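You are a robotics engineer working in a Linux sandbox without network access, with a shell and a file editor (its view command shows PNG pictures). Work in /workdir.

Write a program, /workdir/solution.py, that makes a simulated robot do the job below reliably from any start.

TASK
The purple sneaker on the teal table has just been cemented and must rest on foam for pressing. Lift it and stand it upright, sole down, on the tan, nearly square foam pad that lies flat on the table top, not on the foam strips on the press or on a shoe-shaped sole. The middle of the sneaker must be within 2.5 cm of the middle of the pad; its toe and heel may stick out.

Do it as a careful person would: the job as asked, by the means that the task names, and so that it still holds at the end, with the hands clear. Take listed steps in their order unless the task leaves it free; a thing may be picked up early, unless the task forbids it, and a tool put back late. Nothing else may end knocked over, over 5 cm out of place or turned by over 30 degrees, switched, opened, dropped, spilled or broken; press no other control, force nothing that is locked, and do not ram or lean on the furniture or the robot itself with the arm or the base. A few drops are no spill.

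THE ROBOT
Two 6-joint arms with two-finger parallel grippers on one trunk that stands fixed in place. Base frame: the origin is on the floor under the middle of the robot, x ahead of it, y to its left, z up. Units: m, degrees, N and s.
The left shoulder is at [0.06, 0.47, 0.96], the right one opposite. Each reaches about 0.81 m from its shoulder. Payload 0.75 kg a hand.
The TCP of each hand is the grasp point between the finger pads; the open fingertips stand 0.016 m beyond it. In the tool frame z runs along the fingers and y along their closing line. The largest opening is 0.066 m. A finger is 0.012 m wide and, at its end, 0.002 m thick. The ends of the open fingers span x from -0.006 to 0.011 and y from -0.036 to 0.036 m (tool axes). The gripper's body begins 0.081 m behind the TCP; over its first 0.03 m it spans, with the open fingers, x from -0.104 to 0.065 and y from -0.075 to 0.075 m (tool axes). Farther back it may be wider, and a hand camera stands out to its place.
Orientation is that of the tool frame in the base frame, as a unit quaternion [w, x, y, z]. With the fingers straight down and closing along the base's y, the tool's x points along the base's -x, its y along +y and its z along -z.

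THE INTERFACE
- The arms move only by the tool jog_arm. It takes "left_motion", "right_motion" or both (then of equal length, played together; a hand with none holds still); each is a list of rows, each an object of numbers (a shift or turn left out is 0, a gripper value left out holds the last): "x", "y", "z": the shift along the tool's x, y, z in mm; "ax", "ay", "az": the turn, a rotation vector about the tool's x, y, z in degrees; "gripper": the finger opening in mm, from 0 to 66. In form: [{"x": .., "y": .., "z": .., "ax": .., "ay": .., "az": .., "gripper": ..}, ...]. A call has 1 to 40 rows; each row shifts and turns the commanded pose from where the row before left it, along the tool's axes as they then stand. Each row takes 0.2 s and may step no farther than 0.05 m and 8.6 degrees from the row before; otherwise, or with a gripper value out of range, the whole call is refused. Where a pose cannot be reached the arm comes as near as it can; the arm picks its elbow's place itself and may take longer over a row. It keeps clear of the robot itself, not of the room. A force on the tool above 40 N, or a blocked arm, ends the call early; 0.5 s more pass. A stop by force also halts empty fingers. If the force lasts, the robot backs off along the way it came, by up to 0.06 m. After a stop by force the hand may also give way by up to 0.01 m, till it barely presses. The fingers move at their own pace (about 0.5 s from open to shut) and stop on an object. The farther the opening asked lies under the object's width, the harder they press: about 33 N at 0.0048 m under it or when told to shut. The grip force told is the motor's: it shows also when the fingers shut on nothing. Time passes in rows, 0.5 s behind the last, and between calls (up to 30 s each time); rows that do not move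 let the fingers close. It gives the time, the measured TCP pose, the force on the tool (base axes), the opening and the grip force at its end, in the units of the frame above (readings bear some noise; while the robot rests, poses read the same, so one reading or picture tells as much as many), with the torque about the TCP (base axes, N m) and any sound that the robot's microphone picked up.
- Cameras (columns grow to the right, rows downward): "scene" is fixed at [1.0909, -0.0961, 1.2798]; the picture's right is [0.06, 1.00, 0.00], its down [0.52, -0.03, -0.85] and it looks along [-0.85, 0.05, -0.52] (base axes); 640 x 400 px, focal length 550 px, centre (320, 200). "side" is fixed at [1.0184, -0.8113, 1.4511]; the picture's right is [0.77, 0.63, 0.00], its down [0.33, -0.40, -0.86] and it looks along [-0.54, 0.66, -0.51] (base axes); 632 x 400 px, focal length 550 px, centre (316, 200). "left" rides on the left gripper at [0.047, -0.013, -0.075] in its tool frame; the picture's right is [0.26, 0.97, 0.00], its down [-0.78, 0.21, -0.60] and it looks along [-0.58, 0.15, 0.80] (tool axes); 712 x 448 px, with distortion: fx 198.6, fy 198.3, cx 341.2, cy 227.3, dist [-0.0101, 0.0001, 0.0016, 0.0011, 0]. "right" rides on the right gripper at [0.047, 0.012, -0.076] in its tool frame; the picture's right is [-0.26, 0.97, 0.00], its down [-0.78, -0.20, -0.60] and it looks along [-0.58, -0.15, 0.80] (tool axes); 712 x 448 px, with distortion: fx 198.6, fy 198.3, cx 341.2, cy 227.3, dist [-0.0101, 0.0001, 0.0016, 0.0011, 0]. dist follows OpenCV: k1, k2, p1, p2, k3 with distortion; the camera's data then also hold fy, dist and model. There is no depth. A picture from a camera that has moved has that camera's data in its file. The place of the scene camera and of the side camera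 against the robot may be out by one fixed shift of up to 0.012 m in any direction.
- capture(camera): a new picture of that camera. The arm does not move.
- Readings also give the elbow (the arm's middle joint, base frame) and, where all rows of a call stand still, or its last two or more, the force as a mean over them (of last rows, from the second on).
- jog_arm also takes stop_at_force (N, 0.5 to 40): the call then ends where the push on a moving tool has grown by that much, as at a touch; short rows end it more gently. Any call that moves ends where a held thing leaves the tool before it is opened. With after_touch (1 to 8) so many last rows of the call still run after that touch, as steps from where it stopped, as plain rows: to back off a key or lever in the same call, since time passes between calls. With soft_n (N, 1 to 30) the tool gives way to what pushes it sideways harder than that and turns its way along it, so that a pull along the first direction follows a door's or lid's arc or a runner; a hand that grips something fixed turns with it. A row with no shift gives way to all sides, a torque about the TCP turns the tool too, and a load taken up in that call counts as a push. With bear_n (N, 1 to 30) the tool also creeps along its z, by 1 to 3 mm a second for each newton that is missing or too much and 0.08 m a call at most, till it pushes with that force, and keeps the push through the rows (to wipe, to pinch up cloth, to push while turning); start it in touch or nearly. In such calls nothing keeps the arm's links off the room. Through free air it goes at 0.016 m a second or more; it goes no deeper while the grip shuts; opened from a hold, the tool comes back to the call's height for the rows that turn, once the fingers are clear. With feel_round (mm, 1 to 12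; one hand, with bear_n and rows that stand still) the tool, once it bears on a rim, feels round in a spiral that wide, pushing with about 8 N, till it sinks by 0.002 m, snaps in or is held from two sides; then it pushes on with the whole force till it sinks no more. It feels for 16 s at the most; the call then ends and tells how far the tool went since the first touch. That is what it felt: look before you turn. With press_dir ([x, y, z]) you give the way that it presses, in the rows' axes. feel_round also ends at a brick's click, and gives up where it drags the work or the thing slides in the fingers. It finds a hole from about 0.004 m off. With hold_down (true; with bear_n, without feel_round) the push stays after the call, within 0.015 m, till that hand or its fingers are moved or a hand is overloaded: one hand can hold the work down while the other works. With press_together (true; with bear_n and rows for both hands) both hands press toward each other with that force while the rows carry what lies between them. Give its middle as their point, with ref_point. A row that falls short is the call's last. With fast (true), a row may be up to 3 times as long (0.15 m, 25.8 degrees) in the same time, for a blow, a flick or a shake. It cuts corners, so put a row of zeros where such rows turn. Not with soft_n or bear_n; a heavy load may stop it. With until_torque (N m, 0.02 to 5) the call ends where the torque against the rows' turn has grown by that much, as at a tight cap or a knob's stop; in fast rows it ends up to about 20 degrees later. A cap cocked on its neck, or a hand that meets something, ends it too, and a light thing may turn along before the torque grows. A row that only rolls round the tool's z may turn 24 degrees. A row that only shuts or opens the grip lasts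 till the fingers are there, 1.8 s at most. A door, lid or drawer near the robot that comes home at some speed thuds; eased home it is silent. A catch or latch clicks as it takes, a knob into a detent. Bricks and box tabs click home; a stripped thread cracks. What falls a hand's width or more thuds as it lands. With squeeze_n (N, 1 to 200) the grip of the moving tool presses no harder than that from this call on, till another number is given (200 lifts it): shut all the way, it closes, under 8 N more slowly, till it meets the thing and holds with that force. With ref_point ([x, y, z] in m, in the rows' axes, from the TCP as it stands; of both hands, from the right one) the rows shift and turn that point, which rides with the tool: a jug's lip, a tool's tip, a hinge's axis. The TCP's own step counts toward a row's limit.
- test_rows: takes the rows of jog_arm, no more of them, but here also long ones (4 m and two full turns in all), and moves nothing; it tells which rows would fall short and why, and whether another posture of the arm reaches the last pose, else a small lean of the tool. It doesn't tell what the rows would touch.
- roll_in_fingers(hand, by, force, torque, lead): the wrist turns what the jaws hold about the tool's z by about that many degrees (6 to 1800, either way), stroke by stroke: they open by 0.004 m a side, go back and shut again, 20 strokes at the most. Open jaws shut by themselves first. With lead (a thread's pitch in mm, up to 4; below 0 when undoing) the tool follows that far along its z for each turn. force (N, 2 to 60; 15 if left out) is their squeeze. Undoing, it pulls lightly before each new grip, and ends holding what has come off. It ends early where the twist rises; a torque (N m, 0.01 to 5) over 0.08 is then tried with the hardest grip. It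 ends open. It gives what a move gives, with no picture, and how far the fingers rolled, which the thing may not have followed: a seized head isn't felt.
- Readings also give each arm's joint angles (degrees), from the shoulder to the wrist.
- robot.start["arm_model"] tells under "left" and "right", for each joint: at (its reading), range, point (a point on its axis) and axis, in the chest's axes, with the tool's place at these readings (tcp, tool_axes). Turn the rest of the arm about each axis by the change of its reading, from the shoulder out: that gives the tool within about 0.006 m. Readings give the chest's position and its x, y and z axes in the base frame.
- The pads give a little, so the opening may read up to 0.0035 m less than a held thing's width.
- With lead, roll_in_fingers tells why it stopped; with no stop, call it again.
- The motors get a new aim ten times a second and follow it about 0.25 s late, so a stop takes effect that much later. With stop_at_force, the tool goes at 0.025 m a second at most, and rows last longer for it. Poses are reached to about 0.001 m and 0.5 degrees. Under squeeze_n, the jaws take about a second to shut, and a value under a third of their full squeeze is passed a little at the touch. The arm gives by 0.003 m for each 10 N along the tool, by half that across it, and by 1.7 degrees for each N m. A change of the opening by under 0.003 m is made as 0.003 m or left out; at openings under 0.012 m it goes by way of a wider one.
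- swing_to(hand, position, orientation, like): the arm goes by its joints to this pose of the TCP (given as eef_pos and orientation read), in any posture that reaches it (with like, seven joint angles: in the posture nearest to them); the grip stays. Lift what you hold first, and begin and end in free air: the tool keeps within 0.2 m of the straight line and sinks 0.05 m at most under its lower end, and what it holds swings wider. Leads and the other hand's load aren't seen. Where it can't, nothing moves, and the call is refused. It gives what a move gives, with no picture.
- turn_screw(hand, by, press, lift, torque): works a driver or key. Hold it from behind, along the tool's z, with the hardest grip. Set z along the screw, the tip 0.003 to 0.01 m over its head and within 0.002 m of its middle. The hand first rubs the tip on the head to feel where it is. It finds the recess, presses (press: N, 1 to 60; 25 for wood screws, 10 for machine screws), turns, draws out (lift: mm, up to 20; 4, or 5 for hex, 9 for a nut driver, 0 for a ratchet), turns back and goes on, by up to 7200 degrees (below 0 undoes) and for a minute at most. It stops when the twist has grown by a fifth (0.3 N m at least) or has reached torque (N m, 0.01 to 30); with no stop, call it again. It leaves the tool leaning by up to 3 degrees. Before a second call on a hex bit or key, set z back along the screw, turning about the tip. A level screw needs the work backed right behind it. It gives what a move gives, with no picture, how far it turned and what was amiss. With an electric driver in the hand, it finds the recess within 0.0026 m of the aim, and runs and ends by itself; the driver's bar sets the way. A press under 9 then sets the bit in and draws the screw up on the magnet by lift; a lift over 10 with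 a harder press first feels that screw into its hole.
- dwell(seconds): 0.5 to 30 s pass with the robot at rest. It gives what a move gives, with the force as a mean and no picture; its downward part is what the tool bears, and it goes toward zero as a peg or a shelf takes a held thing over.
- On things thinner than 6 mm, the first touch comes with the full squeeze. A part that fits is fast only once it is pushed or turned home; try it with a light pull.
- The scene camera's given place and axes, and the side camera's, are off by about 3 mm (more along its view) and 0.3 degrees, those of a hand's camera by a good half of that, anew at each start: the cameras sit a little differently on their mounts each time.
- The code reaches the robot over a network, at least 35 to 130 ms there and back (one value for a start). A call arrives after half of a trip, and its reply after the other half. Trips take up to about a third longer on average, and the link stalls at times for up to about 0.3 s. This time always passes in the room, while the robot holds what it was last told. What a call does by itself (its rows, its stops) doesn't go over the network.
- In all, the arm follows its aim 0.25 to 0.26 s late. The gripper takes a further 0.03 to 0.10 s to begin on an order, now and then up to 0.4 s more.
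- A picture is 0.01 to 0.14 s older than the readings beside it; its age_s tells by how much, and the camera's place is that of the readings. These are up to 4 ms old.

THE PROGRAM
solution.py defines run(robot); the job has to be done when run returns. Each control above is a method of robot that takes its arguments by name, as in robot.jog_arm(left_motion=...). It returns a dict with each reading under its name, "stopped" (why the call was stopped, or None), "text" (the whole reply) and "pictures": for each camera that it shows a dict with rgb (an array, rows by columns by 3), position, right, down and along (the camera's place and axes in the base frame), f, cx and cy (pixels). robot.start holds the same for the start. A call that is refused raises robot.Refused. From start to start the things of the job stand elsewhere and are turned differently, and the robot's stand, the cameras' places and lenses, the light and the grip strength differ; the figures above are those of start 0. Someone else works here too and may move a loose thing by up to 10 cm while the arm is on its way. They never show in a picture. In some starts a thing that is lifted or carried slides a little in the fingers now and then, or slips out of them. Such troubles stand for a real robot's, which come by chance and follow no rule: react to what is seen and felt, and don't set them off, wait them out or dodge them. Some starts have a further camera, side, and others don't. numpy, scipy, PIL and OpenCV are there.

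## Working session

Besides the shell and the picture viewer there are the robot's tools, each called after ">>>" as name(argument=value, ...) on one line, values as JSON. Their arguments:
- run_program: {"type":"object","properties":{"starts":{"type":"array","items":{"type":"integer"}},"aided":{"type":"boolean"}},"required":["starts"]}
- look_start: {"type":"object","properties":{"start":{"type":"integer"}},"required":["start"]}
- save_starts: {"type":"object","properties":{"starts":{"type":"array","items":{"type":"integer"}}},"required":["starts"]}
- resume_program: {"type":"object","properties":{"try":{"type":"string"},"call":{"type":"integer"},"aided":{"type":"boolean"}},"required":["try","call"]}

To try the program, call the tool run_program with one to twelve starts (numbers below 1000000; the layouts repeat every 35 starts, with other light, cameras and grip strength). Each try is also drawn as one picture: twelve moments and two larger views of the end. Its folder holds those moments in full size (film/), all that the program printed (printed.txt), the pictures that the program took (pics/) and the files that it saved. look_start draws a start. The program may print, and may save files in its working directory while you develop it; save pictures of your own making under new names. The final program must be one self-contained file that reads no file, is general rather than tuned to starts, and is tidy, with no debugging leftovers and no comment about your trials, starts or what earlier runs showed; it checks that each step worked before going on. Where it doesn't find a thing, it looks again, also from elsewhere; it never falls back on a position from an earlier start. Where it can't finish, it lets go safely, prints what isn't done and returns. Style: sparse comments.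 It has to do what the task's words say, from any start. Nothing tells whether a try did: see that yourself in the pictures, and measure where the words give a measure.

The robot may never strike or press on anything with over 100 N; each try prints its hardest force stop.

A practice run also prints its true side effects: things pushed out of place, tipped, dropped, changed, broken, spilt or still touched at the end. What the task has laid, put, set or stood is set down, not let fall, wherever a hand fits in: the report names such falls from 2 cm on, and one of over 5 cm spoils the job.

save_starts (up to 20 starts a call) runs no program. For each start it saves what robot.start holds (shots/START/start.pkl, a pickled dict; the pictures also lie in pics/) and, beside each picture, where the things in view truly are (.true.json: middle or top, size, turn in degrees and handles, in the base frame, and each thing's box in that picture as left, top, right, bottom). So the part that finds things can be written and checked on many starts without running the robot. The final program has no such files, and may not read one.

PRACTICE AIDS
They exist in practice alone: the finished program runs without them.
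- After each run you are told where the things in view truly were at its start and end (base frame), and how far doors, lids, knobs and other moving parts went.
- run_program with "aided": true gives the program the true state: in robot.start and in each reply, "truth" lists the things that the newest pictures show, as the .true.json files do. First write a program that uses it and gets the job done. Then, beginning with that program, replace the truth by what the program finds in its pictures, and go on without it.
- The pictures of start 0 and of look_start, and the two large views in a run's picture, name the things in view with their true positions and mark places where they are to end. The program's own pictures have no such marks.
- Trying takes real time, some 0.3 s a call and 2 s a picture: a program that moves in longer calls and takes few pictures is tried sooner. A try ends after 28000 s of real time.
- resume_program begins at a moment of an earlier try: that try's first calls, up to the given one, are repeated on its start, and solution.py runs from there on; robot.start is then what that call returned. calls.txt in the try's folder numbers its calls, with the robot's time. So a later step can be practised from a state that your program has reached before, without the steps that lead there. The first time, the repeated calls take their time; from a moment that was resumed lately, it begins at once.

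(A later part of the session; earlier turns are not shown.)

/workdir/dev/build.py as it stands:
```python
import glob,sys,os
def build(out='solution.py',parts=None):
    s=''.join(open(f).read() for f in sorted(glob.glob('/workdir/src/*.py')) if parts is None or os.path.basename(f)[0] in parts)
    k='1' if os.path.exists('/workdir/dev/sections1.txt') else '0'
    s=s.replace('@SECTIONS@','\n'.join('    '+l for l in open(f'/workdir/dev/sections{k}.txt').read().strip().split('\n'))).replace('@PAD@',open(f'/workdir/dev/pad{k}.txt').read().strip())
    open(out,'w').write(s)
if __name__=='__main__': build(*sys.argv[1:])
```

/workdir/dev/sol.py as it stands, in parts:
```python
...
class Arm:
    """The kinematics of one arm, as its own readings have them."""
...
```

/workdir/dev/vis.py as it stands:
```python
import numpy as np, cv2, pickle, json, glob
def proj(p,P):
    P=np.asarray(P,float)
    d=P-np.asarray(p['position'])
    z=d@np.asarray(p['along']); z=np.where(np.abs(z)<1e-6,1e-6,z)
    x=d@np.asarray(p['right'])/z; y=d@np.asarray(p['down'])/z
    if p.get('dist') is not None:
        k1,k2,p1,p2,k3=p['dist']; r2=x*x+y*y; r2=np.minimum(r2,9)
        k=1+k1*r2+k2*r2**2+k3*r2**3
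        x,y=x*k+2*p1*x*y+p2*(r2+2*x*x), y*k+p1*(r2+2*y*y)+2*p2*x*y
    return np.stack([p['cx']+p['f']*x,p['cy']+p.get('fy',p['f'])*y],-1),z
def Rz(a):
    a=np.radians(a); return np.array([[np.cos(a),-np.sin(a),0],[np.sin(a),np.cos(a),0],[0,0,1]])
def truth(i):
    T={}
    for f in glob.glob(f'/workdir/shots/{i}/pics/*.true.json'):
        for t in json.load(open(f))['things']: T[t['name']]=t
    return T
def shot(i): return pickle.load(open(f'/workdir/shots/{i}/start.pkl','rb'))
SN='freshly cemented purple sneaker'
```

```bash
cd /workdir && export OMP_NUM_THREADS=1 OPENBLAS_NUM_THREADS=1 && python3 dev/sum.py 016; cat dev/t_plan.py; ls shots/0 shots/0/pics; python3 - <<'EOF'
import sys,glob,json,pickle; sys.path.insert(0,'dev')
import build; build.build('dev/sol.py','abcdef')
from sol import *
np.set_printoptions(precision=3,suppress=True,linewidth=200)
for k in range(35):
    st=pickle.load(open(f'shots/{k}/start.pkl','rb'))
    T={}
    for f in glob.glob(f'shots/{k}/pics/*.true.json'):
        j=json.load(open(f)); j=j.get('things',j) if isinstance(j,dict) else j
        for e in j: T[e['name']]=e
    s=T['freshly cemented purple sneaker']; p=T['foam pad']
    a=Arm(st,'right')
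    print(k,s['centre'],s['yaw'],p['centre'],p['yaw'],T.get('hammer',{}).get('centre'))
print(a.shoulder,a.span,a.wrist,a.limits)
EOF
```

```text
runs/016_start35 looks 18 unseen 0 maxerr pad 6 sn 7 tilt -1 rise -1 stops 0 short 0 grip None | ['no arm can bring the sneaker t', 'no arm can bring the sneaker t', 'no arm can bring the sneaker t', 'no arm can bring the sneaker t', 'no arm can bring the sneaker t', 'no arm can bring the sneaker t', 'no arm can bring the sneaker t', 'no arm can bring the sneaker t', 'no arm can bring the sneaker t', 'no arm can bring the sneaker t', 'no arm can bring the sneaker t', 'no arm can bring the sneaker t', 'no arm can bring the sneaker t', 'no arm can bring the sneaker t', 'no arm can bring the sneaker t', 'no arm can bring the sneaker t'] Not  g the sn
runs/016_start38 looks 21 unseen 0 maxerr pad 7 sn 12 tilt 7 rise 58 stops 0 short 0 grip 30.7 | [] Done d, 2 mm 
runs/016_start42 looks 13 unseen 0 maxerr pad 8 sn 11 tilt 7 rise 40 stops 0 short 0 grip 23.2 | [] Done d, 9 mm 
runs/016_start49 looks 20 unseen 3 maxerr pad 6 sn 10 tilt 12 rise 46 stops 2 short 0 grip 20.0 | [] Done d, 8 mm 
runs/016_start52 looks 13 unseen 0 maxerr pad 4 sn 4 tilt 1 rise 45 stops 1 short 0 grip 23.2 | [] Done d, 2 mm 
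runs/016_start63 looks 17 unseen 4 maxerr pad 8 sn 10 tilt 2 rise 45 stops 0 short 0 grip 33.3 | [] Done d, 6 mm 
runs/016_start64 looks 15 unseen 0 maxerr pad 8 sn 12 tilt 3 rise 43 stops 0 short 0 grip 30.1 | [] Done , 10 mm 
runs/016_start65 looks 20 unseen 0 maxerr pad 4 sn 5 tilt 4 rise 46 stops 1 short 0 grip 29.6 | [] Done d, 4 mm 
runs/016_start66 looks 20 unseen 0 maxerr pad 6 sn 6 tilt 6 rise 51 stops 2 short 0 grip 29.6 | [] Done d, 5 mm 
runs/016_start67 looks 31 unseen 5 maxerr pad 4 sn 11 tilt 6 rise 49 stops 2 short 0 grip 32.4 | ['the sneaker has slid in the fi'] Done d, 7 mm 
runs/016_start68 looks 35 unseen 8 maxerr pad 8 sn 11 tilt 11 rise 46 stops 1 short 0 grip 28.2 | ['the fingers missed their place', 'the fingers missed their place'] Done d, 5 mm 
runs/016_start69 looks 13 unseen 0 maxerr pad 7 sn 8 tilt 2 rise 44 stops 1 short 0 grip 24.8 | [] Done , 12 mm 
import sys,time; sys.path.insert(0,'dev')
import build; build.build('dev/sol.py','abcdef')
from vis import shot,truth,SN
from sol import *
np.set_printoptions(precision=3,suppress=True,linewidth=200)
ims=[]
for i in range(35):
    st=shot(i); T=truth(i); t0=time.process_time()
    arms={h:Arm(st,h) for h in HANDS}; pics=st['pictures']
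    W=World(arms,pics)
    views=[View(c,p,np.array(st[c+'_joint angles'])[arms[c].used] if c in HANDS else None) for c,p in pics.items()]
    W.observe(views); P=list(pinches()); o=f'{i:2d} {W.pose(SNEAKER)[:2,3]} -> {W.pose(PAD)[:2,3]}'
    im=cv2.cvtColor(cv2.resize((W.free*160).astype(np.uint8),None,fx=2,fy=2),cv2.COLOR_GRAY2BGR)
    def draw(sh,p,c): cv2.polylines(im,[np.round(((sh.footprint@p[:2,:2].T+p[:2,3]-GRID[0,0])/CELL*2+.5)[:,::-1]).astype(np.int32)],True,c,1)
    draw(PAD,W.pose(PAD),(0,200,255)); draw(SNEAKER,W.pose(SNEAKER),(255,0,255))
    for leg in range(3):
        t0=time.process_time(); r=plan(W,[(n,g,c+strain(arms[n],W.pose(SNEAKER)[None]@g)) for n,g,c in P]); dt=time.process_time()-t0
        if r is None: o+=' NONE'; break
        h,g,c=P[r[0]]; o+=f' | {h} wall {g[1,3]} turned {g[1,1]<0} lean {180-tilt_of(g):.0f} -> {r[1][:2,3]} yaw {yaw_of(r[1]):.0f}'
        draw(SNEAKER,r[1],(0,255,0) if r[2] else (255,255,0))
        if r[2]: break
        W.expect_lying(SNEAKER,r[1])
    print(o,round(dt,2)); cv2.putText(im,str(i),(2,14),0,.5,(255,255,255)); ims.append(im)
cv2.imwrite('dev/t.png',np.vstack([np.hstack(ims[k:k+5]) for k in range(0,35,5)]))
shots/0:
pics
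start.pkl

shots/0/pics:
000_left.json
000_left.png
000_left.true.json
000_right.json
000_right.png
000_right.true.json
000_scene.json
000_scene.png
000_scene.true.json
000_side.json
000_side.png
000_side.true.json
0 [0.52, -0.165, 0.759] 135.0 [0.307, 0.114, 0.716] 86.0 [0.675, 0.053, 0.724]
1 [0.282, -0.037, 0.759] 90.0 [0.449, 0.258, 0.716] -93.0 [0.515, -0.14, 0.724]
2 [0.4, -0.02, 0.759] 90.0 [0.346, 0.279, 0.716] -174.0 [0.515, -0.19, 0.724]
3 [0.282, -0.228, 0.759] 90.0 [0.325, 0.299, 0.716] 151.0 [0.515, -0.14, 0.724]
4 [0.274, -0.277, 0.759] 90.0 [0.294, 0.149, 0.716] -16.0 [0.465, -0.19, 0.724]
5 [0.235, -0.283, 0.759] 90.0 [0.301, 0.112, 0.716] -164.0 [0.465, -0.24, 0.724]
6 [0.38, -0.211, 0.759] 90.0 [0.423, 0.216, 0.716] 109.0 [0.515, -0.24, 0.724]
7 [0.264, -0.245, 0.759] 90.0 [0.368, 0.134, 0.716] 125.0 [0.515, -0.24, 0.724]
8 [0.381, -0.152, 0.759] 90.0 [0.346, 0.228, 0.716] 34.0 [0.515, -0.19, 0.724]
9 [0.325, -0.245, 0.759] 90.0 [0.262, 0.087, 0.716] -68.0 [0.465, -0.19, 0.724]
10 [0.287, -0.263, 0.759] 90.0 [0.36, 0.099, 0.716] -92.0 [0.515, -0.19, 0.724]
11 [0.3, -0.149, 0.759] 90.0 [0.28, 0.183, 0.716] 111.0 [0.465, -0.19, 0.724]
12 [0.338, -0.144, 0.759] 90.0 [0.33, 0.108, 0.716] -90.0 [0.565, -0.29, 0.724]
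13 [0.319, -0.288, 0.759] 90.0 [0.325, 0.086, 0.716] 96.0 [0.515, -0.19, 0.724]
14 [0.299, -0.195, 0.759] 90.0 [0.332, 0.148, 0.716] 178.0 [0.565, -0.19, 0.724]
15 [0.342, -0.222, 0.759] 90.0 [0.37, 0.101, 0.716] -81.0 [0.465, -0.24, 0.724]
16 [0.271, -0.162, 0.759] 90.0 [0.335, 0.128, 0.716] 54.0 [0.515, -0.24, 0.724]
17 [0.37, -0.249, 0.759] 90.0 [0.375, 0.091, 0.716] 159.0 [0.515, -0.24, 0.724]
18 [0.343, -0.237, 0.759] 90.0 [0.261, 0.203, 0.716] -69.0 [0.465, -0.14, 0.724]
19 [0.282, -0.115, 0.759] 90.0 [0.333, 0.299, 0.716] -86.0 [0.465, -0.19, 0.724]
20 [0.277, -0.074, 0.759] 90.0 [0.379, 0.224, 0.716] 142.0 [0.465, -0.19, 0.724]
21 [0.307, -0.27, 0.759] 90.0 [0.371, 0.193, 0.716] 93.0 [0.515, -0.19, 0.724]
22 [0.299, -0.09, 0.759] 90.0 [0.286, 0.237, 0.716] 6.0 [0.465, -0.19, 0.724]
23 [0.344, -0.338, 0.759] 90.0 [0.299, 0.255, 0.716] -171.0 [0.465, -0.24, 0.724]
24 [0.369, -0.3, 0.759] 90.0 [0.453, 0.247, 0.716] 72.0 [0.515, -0.19, 0.724]
25 [0.331, -0.196, 0.759] 90.0 [0.369, 0.198, 0.716] 65.0 [0.465, -0.19, 0.724]
26 [0.252, -0.095, 0.759] 90.0 [0.283, 0.29, 0.716] -97.0 [0.515, -0.14, 0.724]
27 [0.248, -0.126, 0.759] 90.0 [0.309, 0.215, 0.716] 138.0 [0.515, -0.19, 0.724]
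28 [0.281, -0.148, 0.759] 90.0 [0.29, 0.163, 0.716] -22.0 [0.465, -0.19, 0.724]
29 [0.295, -0.249, 0.759] 90.0 [0.268, 0.166, 0.716] 176.0 [0.465, -0.19, 0.724]
30 [0.273, -0.146, 0.759] 90.0 [0.363, 0.24, 0.716] 67.0 [0.465, -0.19, 0.724]
31 [0.397, -0.227, 0.759] 90.0 [0.327, 0.301, 0.716] 94.0 [0.515, -0.14, 0.724]
32 [0.297, -0.2, 0.759] 90.0 [0.3, 0.207, 0.716] 154.0 [0.515, -0.19, 0.724]
33 [0.371, -0.228, 0.759] 90.0 [0.411, 0.174, 0.716] -96.0 [0.515, -0.24, 0.724]
34 [0.331, -0.229, 0.759] 90.0 [0.329, 0.098, 0.716] 62.0 [0.465, -0.24, 0.724]
[ 0.06 -0.47  0.96] 0.6058108291369277 [-0.  -0.  -0.2] [[-175.  175.]
 [-104.   70.]
 [   2.  178.]
 [-175.  175.]
 [-105.  126.]
 [-175.  175.]]
```

View /workdir/runs/016_start35/film.png

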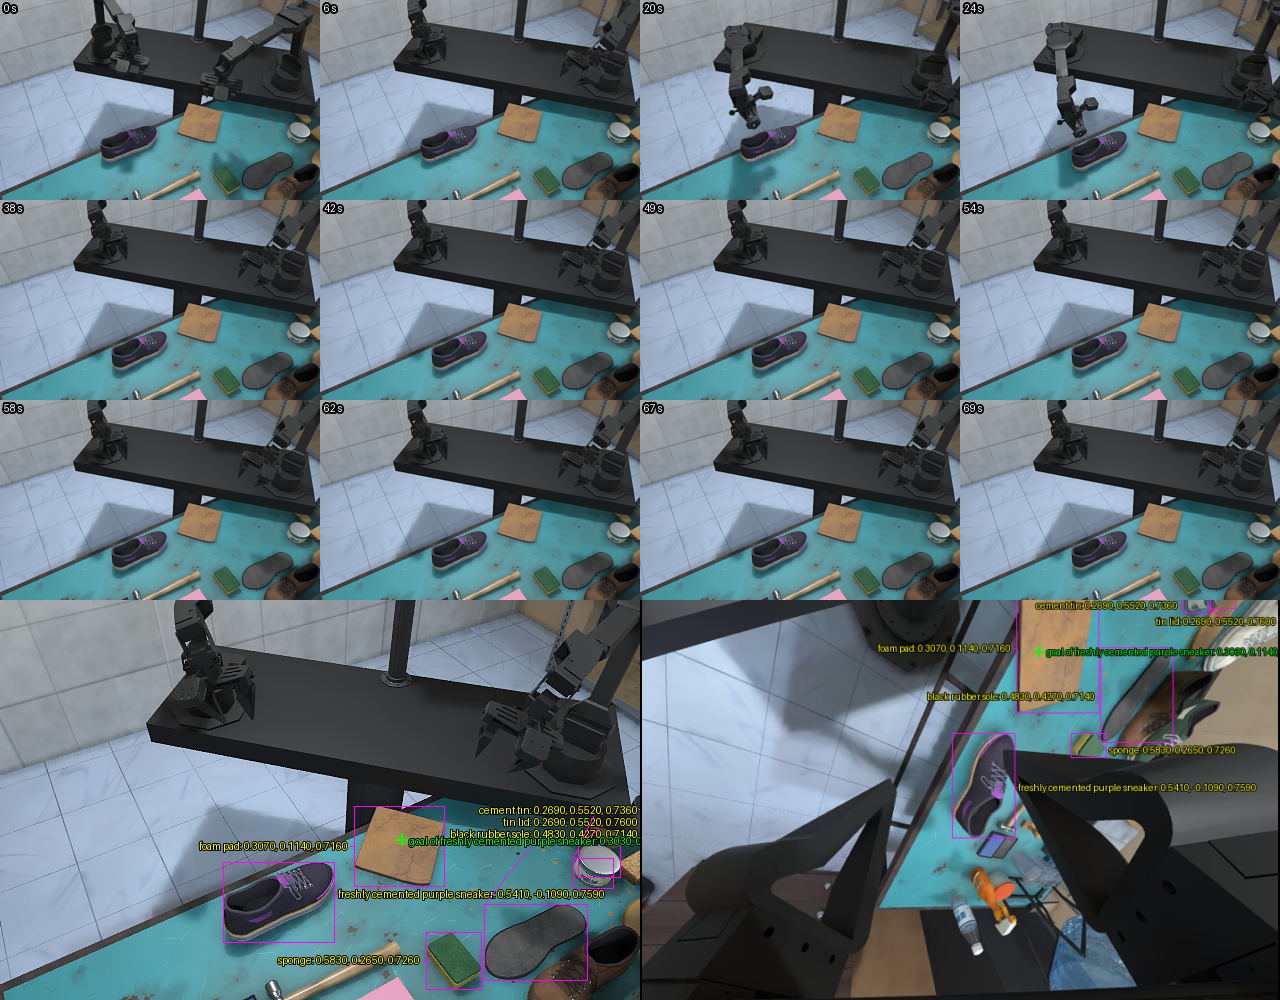

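```bash
cd /workdir && for s in 68 67 63 49; do echo == $s; grep -B4 -E "^LOOK.{0,16}False" runs/016_start$s/debug.txt | grep -E "fuse|LOOK" | cut -c1-200; done
```

```text
== 68
     fuse pad True {'scene': 0.71, 'right': 0.25} u 0 [3.1 0.4] 
     fuse sneaker False {'scene': 0.44} u 0 [] 
     fuse sneaker False {'scene': 0.44} u 0 [] 
LOOK held [True, False] | pad [407.9 168.8 715.4] yaw -95.7 tilt 0.4 ERR [-3.1 -5.1  6.4] 0.3 truetilt 0 | sneaker [296.4 101.4 725.4] yaw 111.7 tilt 10.0 ERR [ 3.4 -5.6  6.7] -7.3 truetilt 10
     fuse pad True {'scene': 0.62, 'right': 0.71} u 0 [2.6 1.3] 
     fuse sneaker False {'scene': 0.49} u 0 [] 
     fuse sneaker False {'scene': 0.49} u 0 [] 
LOOK held [True, False] | pad [407.7 168.7 715.5] yaw -95.7 tilt 0.4 ERR [-3.4 -5.2  6.5] 0.3 truetilt 0 | sneaker [296.1 101.7 724.9] yaw 111.8 tilt 10.0 ERR [ 3.1 -6.4  6.1] -7.2 truetilt 10
     fuse pad True {'scene': 0.69, 'right': 0.37} u 0 [2.9 0.3] 
     fuse sneaker False {'scene': 0.46} u 0 [] 
     fuse sneaker False {'scene': 0.46} u 0 [] 
LOOK held [True, False] | pad [407.8 168.9 715.8] yaw -95.8 tilt 0.5 ERR [-3.3 -5.1  6.8] 0.2 truetilt 0 | sneaker [295.2 101.4 724.9] yaw 111.7 tilt 10.0 ERR [ 2.2 -5.7  6.2] -7.3 truetilt 11
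     fuse pad True {'scene': 0.75} u 0 [3.4] 
     fuse sneaker False {'scene': 0.44} u 0 [] 
     fuse sneaker False {'scene': 0.44} u 0 [] 
LOOK held [True, False] | pad [411.4 169.6 715.2] yaw -95.9 tilt 0.4 ERR [ 0.4 -4.4  5.2] 0.1 truetilt 0 | sneaker [294.3 104.7 724.7] yaw 118.9 tilt 8.9 ERR [ 5.1 -4.8  5.1] -5.1 truetilt 10
     fuse pad True {'scene': 0.73, 'right': 0.68} u 0 [3.1 1.1] 
     fuse sneaker False {'scene': 0.46} u 0 [] 
     fuse sneaker False {'scene': 0.46} u 0 [] 
LOOK held [True, False] | pad [411.5 169.4 715.5] yaw -95.8 tilt 0.4 ERR [ 0.5 -4.5  5.5] 0.2 truetilt 0 | sneaker [294.5 104.6 724.9] yaw 118.8 tilt 8.9 ERR [ 5.3 -4.8  5.3] -5.2 truetilt 10
     fuse pad True {'scene': 0.71, 'right': 0.33} u 0 [2.7 0.3] 
     fuse sneaker False {'scene': 0.42} u 0 [] 
     fuse sneaker False {'scene': 0.42} u 0 [] 
LOOK held [True, False] | pad [411.8 169.4 715.7] yaw -95.8 tilt 0.4 ERR [ 0.7 -4.5  5.7] 0.2 truetilt 0 | sneaker [294.5 104.6 725. ] yaw 118.8 tilt 8.9 ERR [ 5.4 -4.8  6.4] -5.2 truetilt 10
     fuse pad True {'scene': 0.71} u 0 [2.7] 
     fuse sneaker False {'scene': 0.45} u 0 [] 
     fuse sneaker False {'scene': 0.45} u 0 [] 
LOOK held [True, False] | pad [413.  170.3 715.1] yaw -95.8 tilt 0.4 ERR [ 2.  -4.6  7.1] 0.2 truetilt 1 | sneaker [290.4 108.6 723.7] yaw 123.3 tilt 8.0 ERR [ 6.  -3.9  5.3] -5.7 truetilt 8
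     fuse pad True {'scene': 0.68, 'right': 0.66} u 0 [2.5 1.1] 
     fuse sneaker False {'scene': 0.45} u 0 [] 
     fuse sneaker False {'scene': 0.45} u 0 [] 
LOOK held [True, False] | pad [412.8 170.3 715.2] yaw -95.9 tilt 0.4 ERR [ 1.8 -4.6  6.2] 0.1 truetilt 0 | sneaker [290.8 108.4 723.6] yaw 123.5 tilt 7.9 ERR [ 7.5 -3.9  5.2] -6.5 truetilt 8
== 67
     fuse pad False {'scene': 0.43} u 0 [] 
     fuse pad False {'scene': 0.43} u 0 [] RESET
     fuse sneaker True {'scene': 0.66, 'right': 0.62} u 2 [3.9 6. ] 
     fuse sneaker True {'scene': 0.66, 'right': 0.65} u 1 [3.9 5.6] 
LOOK held [False, True] | pad [299.  209.5 710. ] yaw 152.9 tilt 0.7 ERR [ 1.  -0.4 -0. ] 0.9 truetilt 0 | sneaker [375.1  65.6 709.9] yaw 50.9 tilt 2.0 ERR [ 2.6  0.9 -0.1] -0.1 truetilt 1
     fuse pad False {'scene': 0.34} u 0 [] 
     fuse pad False {'scene': 0.34} u 0 [] RESET
     fuse sneaker True {'scene': 0.63, 'right': 0.69} u 1 [2.4 4. ] 
     fuse sneaker True {'scene': 0.62, 'right': 0.69} u 0 [2.3 4. ] 
LOOK held [False, True] | pad [299.  209.5 710. ] yaw 152.9 tilt 0.7 ERR [ 3.  -2.4 -0. ] 1.9 truetilt 0 | sneaker [376.   67.  752.2] yaw 51.2 tilt 1.7 ERR [ 2.1  1.1 -1.8] -0.8 truetilt 0
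     fuse pad False {'scene': 0.32} u 0 [] 
     fuse pad False {'scene': 0.32} u 0 [] RESET
     fuse sneaker True {'scene': 0.68, 'right': 0.76} u 7 [ 9.1 14.8] 
     fuse sneaker True {'scene': 0.69, 'right': 0.8} u 7 [ 8.4 14.6] 
LOOK held [False, True] | pad [299.  209.5 710. ] yaw 152.9 tilt 0.7 ERR [ 3.  -2.4 -0. ] 1.9 truetilt 0 | sneaker [348.4 102.7 763.7] yaw 64.7 tilt 5.8 ERR [ 1.9 -2.8 11.4] 0.7 truetilt 4
     fuse pad False {'scene': 0.32} u 0 [] 
     fuse pad False {'scene': 0.32} u 0 [] RESET
     fuse sneaker True {'scene': 0.68, 'right': 0.98} u 2 [3.8 3.9] 
     fuse sneaker True {'scene': 0.69, 'right': 0.97} u 0 [3.7 3.6] 
LOOK held [False, True] | pad [299.  209.5 710. ] yaw 152.9 tilt 0.7 ERR [ 3.  -2.4 -0. ] 1.9 truetilt 0 | sneaker [349.8 107.7 751.4] yaw 63.2 tilt 3.6 ERR [ 2.3  0.5 -0.7] -0.8 truetilt 4
     fuse pad False {'scene': 0.32} u 0 [] 
     fuse pad False {'scene': 0.32} u 0 [] RESET
     fuse sneaker True {'scene': 0.68, 'right': 0.67} u 0 [4.4 2.7] 
     fuse sneaker True {'scene': 0.7, 'right': 0.67} u 0 [4.  2.6] 
LOOK held [False, True] | pad [299.  209.5 710. ] yaw 152.9 tilt 0.7 ERR [ 3.  -2.4 -0. ] 1.9 truetilt 0 | sneaker [349.3 107.4 753.4] yaw 63.5 tilt 4.2 ERR [2.2 0.6 1.3] -0.5 truetilt 4
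== 63
     fuse pad False {'left': 0.4} u 0 [] 
     fuse pad False {'left': 0.4} u 0 [] RESET
     fuse sneaker True {'scene': 0.35, 'left': 0.71} u 2 [2.5 6.6] 
     fuse sneaker True {'scene': 0.34, 'left': 0.7} u 1 [2.8 6.4] 
LOOK held [False, True] | pad [293.4 169.6 710.5] yaw -21.9 tilt 0.4 ERR [3.4 6.6 0.5] 0.1 truetilt 0 | sneaker [295.8 168.  754.2] yaw 60.7 tilt 1.8 ERR [1.8 8.1 2.2] 1.7 truetilt 2
     fuse pad False {'left': 0.35} u 0 [] 
     fuse pad False {'left': 0.36} u 0 [] RESET
     fuse sneaker True {'scene': 0.35, 'left': 0.56} u 7 [ 4.3 18.3] 
     fuse sneaker True {'scene': 0.34, 'left': 0.55} u 6 [ 4.1 17.7] 
LOOK held [False, True] | pad [293.4 169.6 710.5] yaw -21.9 tilt 0.4 ERR [3.4 6.6 0.5] 0.1 truetilt 0 | sneaker [292.8 168.3 759. ] yaw 64.0 tilt 2.3 ERR [1.2 8.7 7. ] 5.0 truetilt 2
     fuse pad False {'left': 0.3} u 0 [] 
     fuse pad False {'left': 0.3} u 0 [] RESET
     fuse sneaker True {'scene': 0.34, 'left': 0.63} u 4 [ 2.9 12.4] 
     fuse sneaker True {'scene': 0.36, 'left': 0.63} u 2 [ 3.  12.1] 
LOOK held [False, True] | pad [293.4 169.6 710.5] yaw -21.9 tilt 0.4 ERR [3.4 6.6 0.5] 0.1 truetilt 0 | sneaker [296.1 169.1 755.7] yaw 60.7 tilt 2.4 ERR [1.9 9.8 3.6] 1.7 truetilt 2
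     fuse pad False {'left': 0.27} u 0 [] 
     fuse pad False {'left': 0.3} u 0 [] RESET
     fuse sneaker True {'scene': 0.69, 'left': 0.49} u 6 [10.4 25.1] 
     fuse sneaker True {'scene': 0.69, 'left': 0.48} u 4 [ 9.8 21.9] 
LOOK held [False, True] | pad [293.4 169.6 710.5] yaw -21.9 tilt 0.4 ERR [3.4 6.6 1.5] 0.1 truetilt 0 | sneaker [295.2 172.2 723.2] yaw 60.9 tilt 1.2 ERR [2.3 9.7 3.2] 1.9 truetilt 1
== 49
     fuse pad False {'left': 0.41} u 0 [] 
     fuse pad False {'left': 0.41} u 0 [] RESET
     fuse sneaker True {'scene': 0.5, 'left': 0.47} u 3 [10.6  6.2] 
     fuse sneaker True {'scene': 0.49, 'left': 0.47} u 3 [9.9 6.4] 
LOOK held [False, True] | pad [333.5 145.  707.7] yaw 177.9 tilt 0.6 ERR [ 1.5 -3.  -2.3] -0.1 truetilt 0 | sneaker [332.2 117.  753.2] yaw 85.8 tilt 10.8 ERR [-2.3  2.   1.3] -0.2 truetilt 12
     fuse pad False {'left': 0.36} u 0 [] 
     fuse pad False {'left': 0.38} u 0 [] RESET
     fuse sneaker True {'scene': 0.47, 'left': 0.45} u 2 [6.2 6.4] 
     fuse sneaker True {'scene': 0.46, 'left': 0.46} u 2 [6.3 6.4] 
LOOK held [False, True] | pad [333.7 144.6 707.7] yaw 178.0 tilt 0.6 ERR [ 1.7 -3.4 -2.3] -0.0 truetilt 0 | sneaker [333.1 142.3 753.6] yaw 85.6 tilt 9.8 ERR [-3.  -0.5  1.9] -0.4 truetilt 11
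     fuse pad False {'right': 0.33} u 0 [] 
     fuse pad False {'right': 0.38} u 0 [] RESET
     fuse sneaker True {'scene': 0.8, 'right': 0.8, 'left': 0.76} u 4 [ 9.4  7.4 10.8] RESET
LOOK [False, True] | pad [332.1 143.4 708.1] yaw 178.0 tilt 0.5 ERR [ 0.1 -4.5 -1.9] 0.0 truetilt 0 | sneaker [337.3 139.4 726.7] yaw 84.8 tilt 0.4 ERR [-1.  -1.8  4.7] -0.2 truetilt 0
```

>>> save_starts(starts=[1000,2001,3002,4003,5004,6005,7006,8007,9008,10009,110010,220011,330012,440013,550014,660015,770016,880017,990018,999999])

```text
shots/1000: start.pkl, pics/000_scene.true.json, pics/000_right.true.json, pics/000_left.true.json, pics/000_side.true.json
shots/2001: start.pkl, pics/000_scene.true.json, pics/000_right.true.json, pics/000_left.true.json, pics/000_side.true.json
shots/3002: start.pkl, pics/000_scene.true.json, pics/000_right.true.json, pics/000_left.true.json, pics/000_side.true.json
shots/4003: start.pkl, pics/000_scene.true.json, pics/000_right.true.json, pics/000_left.true.json, pics/000_side.true.json
shots/5004: start.pkl, pics/000_scene.true.json, pics/000_right.true.json, pics/000_left.true.json, pics/000_side.true.json
shots/6005: start.pkl, pics/000_scene.true.json, pics/000_right.true.json, pics/000_left.true.json, pics/000_side.true.json
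shots/7006: start.pkl, pics/000_scene.true.json, pics/000_right.true.json, pics/000_left.true.json, pics/000_side.true.json
shots/8007: start.pkl, pics/000_scene.true.json, pics/000_right.true.json, pics/000_left.true.json, pics/000_side.true.json
shots/9008: start.pkl, pics/000_scene.true.json, pics/000_right.true.json, pics/000_left.true.json, pics/000_side.true.json
shots/10009: start.pkl, pics/000_scene.true.json, pics/000_right.true.json, pics/000_left.true.json, pics/000_side.true.json
shots/110010: start.pkl, pics/000_scene.true.json, pics/000_right.true.json, pics/000_left.true.json, pics/000_side.true.json
shots/220011: start.pkl, pics/000_scene.true.json, pics/000_right.true.json, pics/000_left.true.json, pics/000_side.true.json
shots/330012: start.pkl, pics/000_scene.true.json, pics/000_right.true.json, pics/000_left.true.json, pics/000_side.true.json
shots/440013: start.pkl, pics/000_scene.true.json, pics/000_right.true.json, pics/000_left.true.json, pics/000_side.true.json
shots/550014: start.pkl, pics/000_scene.true.json, pics/000_right.true.json, pics/000_left.true.json, pics/000_side.true.json
shots/660015: start.pkl, pics/000_scene.true.json, pics/000_right.true.json, pics/000_left.true.json, pics/000_side.true.json
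shots/770016: start.pkl, pics/000_scene.true.json, pics/000_right.true.json, pics/000_left.true.json, pics/000_side.true.json
shots/880017: start.pkl, pics/000_scene.true.json, pics/000_right.true.json, pics/000_left.true.json, pics/000_side.true.json
shots/990018: start.pkl, pics/000_scene.true.json, pics/000_right.true.json, pics/000_left.true.json, pics/000_side.true.json
shots/999999: start.pkl, pics/000_scene.true.json, pics/000_right.true.json, pics/000_left.true.json, pics/000_side.true.json
```

```bash
cd /workdir && grep -n -A75 "^SET DOWN" runs/016_start68/debug.txt | grep -v fuse | cut -c1-230 | head -70
```

```text
85:SET DOWN grip [-34.7  28.   51.5]
86-  t57.7 right rows 1   F [1.6, 3.7, 2.8] w 0.0041 f 27.2  
87-     slide to [276.  64. 801.] err [-1.7 -0.6 -2.6] 0.2deg
88-  t59.2 right rows 2 {'stop_at_force': 15}  F [-1.1, -2.8, 5.2] w 0.0041 f 27.8  
89-     slide to [275.  63. 775.] err [0.  0.3 2.1] 0.5deg
93-LOOK held [True, True] | pad [413.1 167.1 714.8] yaw -95.4 tilt 0.7 ERR [ 2.1 -6.8  4.8] 0.6 truetilt 0 | sneaker [299.2 101.4 729.6] yaw 95.8 tilt 1.6 ERR [ 6.5 -4.5  8.6] -0.2 truetilt 1
94-HELD 10 right grip [-36.3  28.   47. ] toe down 1.4 roll -0.8 sag 1 low 15 w 0.0041 27.8 TRUE tilt 1 rise 11
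95-  t61.3 right rows 1  grip 40 F [-3.1, -8.3, 4.5] w 0.0401 f 0.1  
96-  t63.9 right rows 10   F [0.1, 0.2, -8.7] w 0.0401 f 0.0  
97-     slide to [285.  40. 912.] err [0.7 0.9 0.3] 0.3deg
98-  t64.9 right rows 1  grip 66 F [9.2, 19.3, -0.6] w 0.066 f 0.0  
101-LOOK [True, True] | pad [411.8 170.  715.4] yaw -95.6 tilt 0.7 ERR [ 0.7 -4.   6.4] 0.4 truetilt 1 | sneaker [297.3 101.3 724.1] yaw 112.6 tilt 10.1 ERR [-0.  -2.7  4.4] 0.6 truetilt 10
102-PLAN left wall 0.028 turned True lean 11 -> [411.8 170. ] yaw 103 final True
103-  t71.6 right rows 18   F [9.9, 9.7, 3.4] w 0.066 f 0.1  
104-     swing to [ 300. -199. 1025.] err [-2.9 -0.9 -0.2] 1.0deg
105-  t77.0 left rows 24   F [-7.5, 20.5, -2.3] w 0.066 f 0.1  
106-     swing to [271.  29. 919.] err [ 3.5  1.  -6.2] 1.3deg
109-LOOK [True, True] | pad [408.1 168.9 715. ] yaw -95.7 tilt 0.5 ERR [-3.  -5.1  6. ] 0.3 truetilt 1 | sneaker [295.  101.  725.8] yaw 111.8 tilt 9.7 ERR [-1.7 -4.   6.1] -0.2 truetilt 10
110-  t80.6 left rows 5   F [-1.8, 3.8, 3.8] w 0.066 f 0.0  
111-     slide to [273.  39. 846.] err [-1.2  1.5 -1.5] 0.5deg
114-LOOK [True, True] | pad [407.6 168.7 715.1] yaw -95.7 tilt 0.4 ERR [-3.5 -5.2  6.1] 0.3 truetilt 1 | sneaker [294.8 100.9 726. ] yaw 111.9 tilt 9.6 ERR [-1.8 -4.   6.3] -0.1 truetilt 10
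115-  t83.8 left rows 1  grip 40 F [-3.8, 7.5, 2.7] w 0.0401 f 0.1  
116-  t84.6 left rows 1   F [1.2, -4.1, 5.3] w 0.0401 f 0.0  
117-     slide to [272.  44. 835.] err [ 0.5 -1.3  1.9] 0.1deg
118-  t87.7 left rows 5 {'stop_at_force': 15}  F [1.6, -3.9, 5.7] w 0.0401 f 0.0  
119-     slide to [274.  54. 773.] err [ 0.3 -0.1 -0.5] 0.3deg
120-  t88.7 left rows 1  grip 0 F [-2.1, 4.9, 3.8] w 0.0058 f 27.8  
124-LOOK held [True, False] | pad [407.9 168.8 715.4] yaw -95.7 tilt 0.4 ERR [-3.1 -5.1  6.4] 0.3 truetilt 0 | sneaker [296.4 101.4 725.4] yaw 111.7 tilt 10.0 ERR [ 3.4 -5.6  6.7] -7.3 truetilt 10
125-HELD 14 left grip [-36.2  27.9  51.4] toe down 0.2 roll -10.0 sag 0 low 3 w 0.0058 27.8 TRUE tilt 10 rise 8
126-  t91.9 right rows 8   F [-11.6, -7.2, -8.1] w 0.066 f 0.1  
127-     swing to [ 367. -199. 1096.] err [ 1.7  1.1 -1.3] 0.7deg
131-LOOK held [True, False] | pad [407.7 168.7 715.5] yaw -95.7 tilt 0.4 ERR [-3.4 -5.2  6.5] 0.3 truetilt 0 | sneaker [296.1 101.7 724.9] yaw 111.8 tilt 10.0 ERR [ 3.1 -6.4  6.1] -7.2 truetilt 10
132-HELD 15 left grip [-36.2  27.9  51.4] toe down 0.1 roll -10.0 sag 0 low 2 w 0.0054 27.3 TRUE tilt 10 rise 8
133-  t95.0 right rows 9   F [10.7, 4.8, 7.3] w 0.066 f 0.0  
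134-     swing to [ 269. -257. 1095.] err [-1.2 -1.3  2.4] 0.9deg
138-LOOK held [True, False] | pad [407.8 168.9 715.8] yaw -95.8 tilt 0.5 ERR [-3.3 -5.1  6.8] 0.2 truetilt 0 | sneaker [295.2 101.4 724.9] yaw 111.7 tilt 10.0 ERR [ 2.2 -5.7  6.2] -7.3 truetilt 11
139-HELD 16 left grip [-36.2  27.9  51.4] toe down 0.1 roll -10.0 sag 0 low 2 w 0.0054 28.2 TRUE tilt 11 rise 8
140-  t96.9 left rows 1  grip 40 F [1.4, -5.1, 3.8] w 0.0405 f 0.0  
141-Trying again: the fingers missed their place on the collar
142-  t99.7 left rows 11   F [-0.1, 1.1, -8.4] w 0.0405 f 0.2  
143-     slide to [269.  26. 913.] err [-0.1 -0.3 -0.3] 0.5deg
144-  t100.6 left rows 1  grip 66 F [-0.7, 1.8, -7.8] w 0.066 f 0.1  
145-  t105.2 left rows 20   F [14.1, -6.7, 3.8] w 0.066 f 0.0  
146-     swing to [ 330.  270. 1040.] err [0.9 2.  1.2] 1.3deg
147-  t106.6 right rows 4   F [0.4, 1.5, 5.6] w 0.066 f 0.0  
148-     swing to [ 330. -270. 1040.] err [-2.2  2.  -4. ] 1.0deg
151-LOOK [True, True] | pad [411.7 170.1 715.6] yaw -95.9 tilt 0.5 ERR [ 0.7 -3.9  6.6] 0.1 truetilt 1 | sneaker [292.5 105.6 725.2] yaw 119.1 tilt 8.9 ERR [ 0.5 -3.1  6.6] 0.1 truetilt 8
152-PLAN left wall 0.028 turned True lean 4 -> [411.7 170.1] yaw 119 final True
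153-  t110.4 right rows 6   F [-4.9, -5.7, -0.4] w 0.066 f 0.0  
154-     swing to [ 300. -194. 1026.] err [3.6 0.9 1.7] 0.9deg
155-  t114.4 left rows 17   F [-4.8, 13.8, 0.7] w 0.066 f 0.0  
156-     swing to [270.  47. 923.] err [ 0.3 -1.8 -2.5] 0.8deg
159-LOOK [True, True] | pad [411.1 169.8 715.1] yaw -96.0 tilt 0.4 ERR [ 0.1 -4.2  6.1] 0.0 truetilt 1 | sneaker [292.9 104.9 725.5] yaw 119.1 tilt 8.8 ERR [ 0.8 -3.8  6.9] 0.1 truetilt 8
160-  t117.9 left rows 6   F [0.5, -3.4, 5.7] w 0.066 f 0.0  
--
273:SET DOWN grip [-39.1  28.   51.8]
274-  t184.2 left rows 1   F [1.2, -3.9, 2.2] w 0.0048 f 28.1  
275-     slide to [392. 125. 804.] err [ 1.4 -0.3  3.4] 0.5deg
276-  t185.9 left rows 3 {'stop_at_force': 15}  F [-2.9, 3.3, -3.6] w 0.0048 f 28.1 stopped in row 3 (left hand): the force on the tool changed by as much as was asked; the commanded pose now lies on the row's line, as far along a
277-     slide to [393. 125. 777.] err [-2.8  2.5  4.6] 0.6deg
281-LOOK held [True, True] | pad [412.3 170.5 715.8] yaw -96.0 tilt 0.5 ERR [ 1.3 -4.4  5.8] -0.0 truetilt 0 | sneaker [407.  170.1 730.8] yaw 97.9 tilt 3.9 ERR [ 3.3 -3.3  4.7] -2.1 truetilt 1
282-HELD 33 left grip [-38.9  28.   49.4] toe down -1.0 roll 3.8 sag 1 low 14 w 0.0048 28.1 TRUE tilt 1 rise 16
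283-  t187.8 left rows 1  grip 40 F [-7.5, 8.9, -1.9] w 0.0398 f 0.1  
284-  t190.4 left rows 10   F [-2.7, 2.0, -8.7] w 0.0398 f 0.0  
285-     slide to [402. 104. 913.] err [ 1.3 -0.5  0.5] 0.6deg
286-  t191.4 left rows 1  grip 66 F [4.6, -4.9, -5.6] w 0.066 f 0.1  
287-  t196.2 left rows 21   F [13.1, -7.6, 4.9] w 0.066 f 0.1  
288-     swing to [ 330.  270. 1040.] err [-1.3  0.9  4. ] 0.8deg
289-  t197.7 right rows 5   F [10.6, 7.7, 2.3] w 0.066 f 0.1  
290-     swing to [ 330. -270. 1040.] err [-5.  -1.7  2. ] 0.5deg
```

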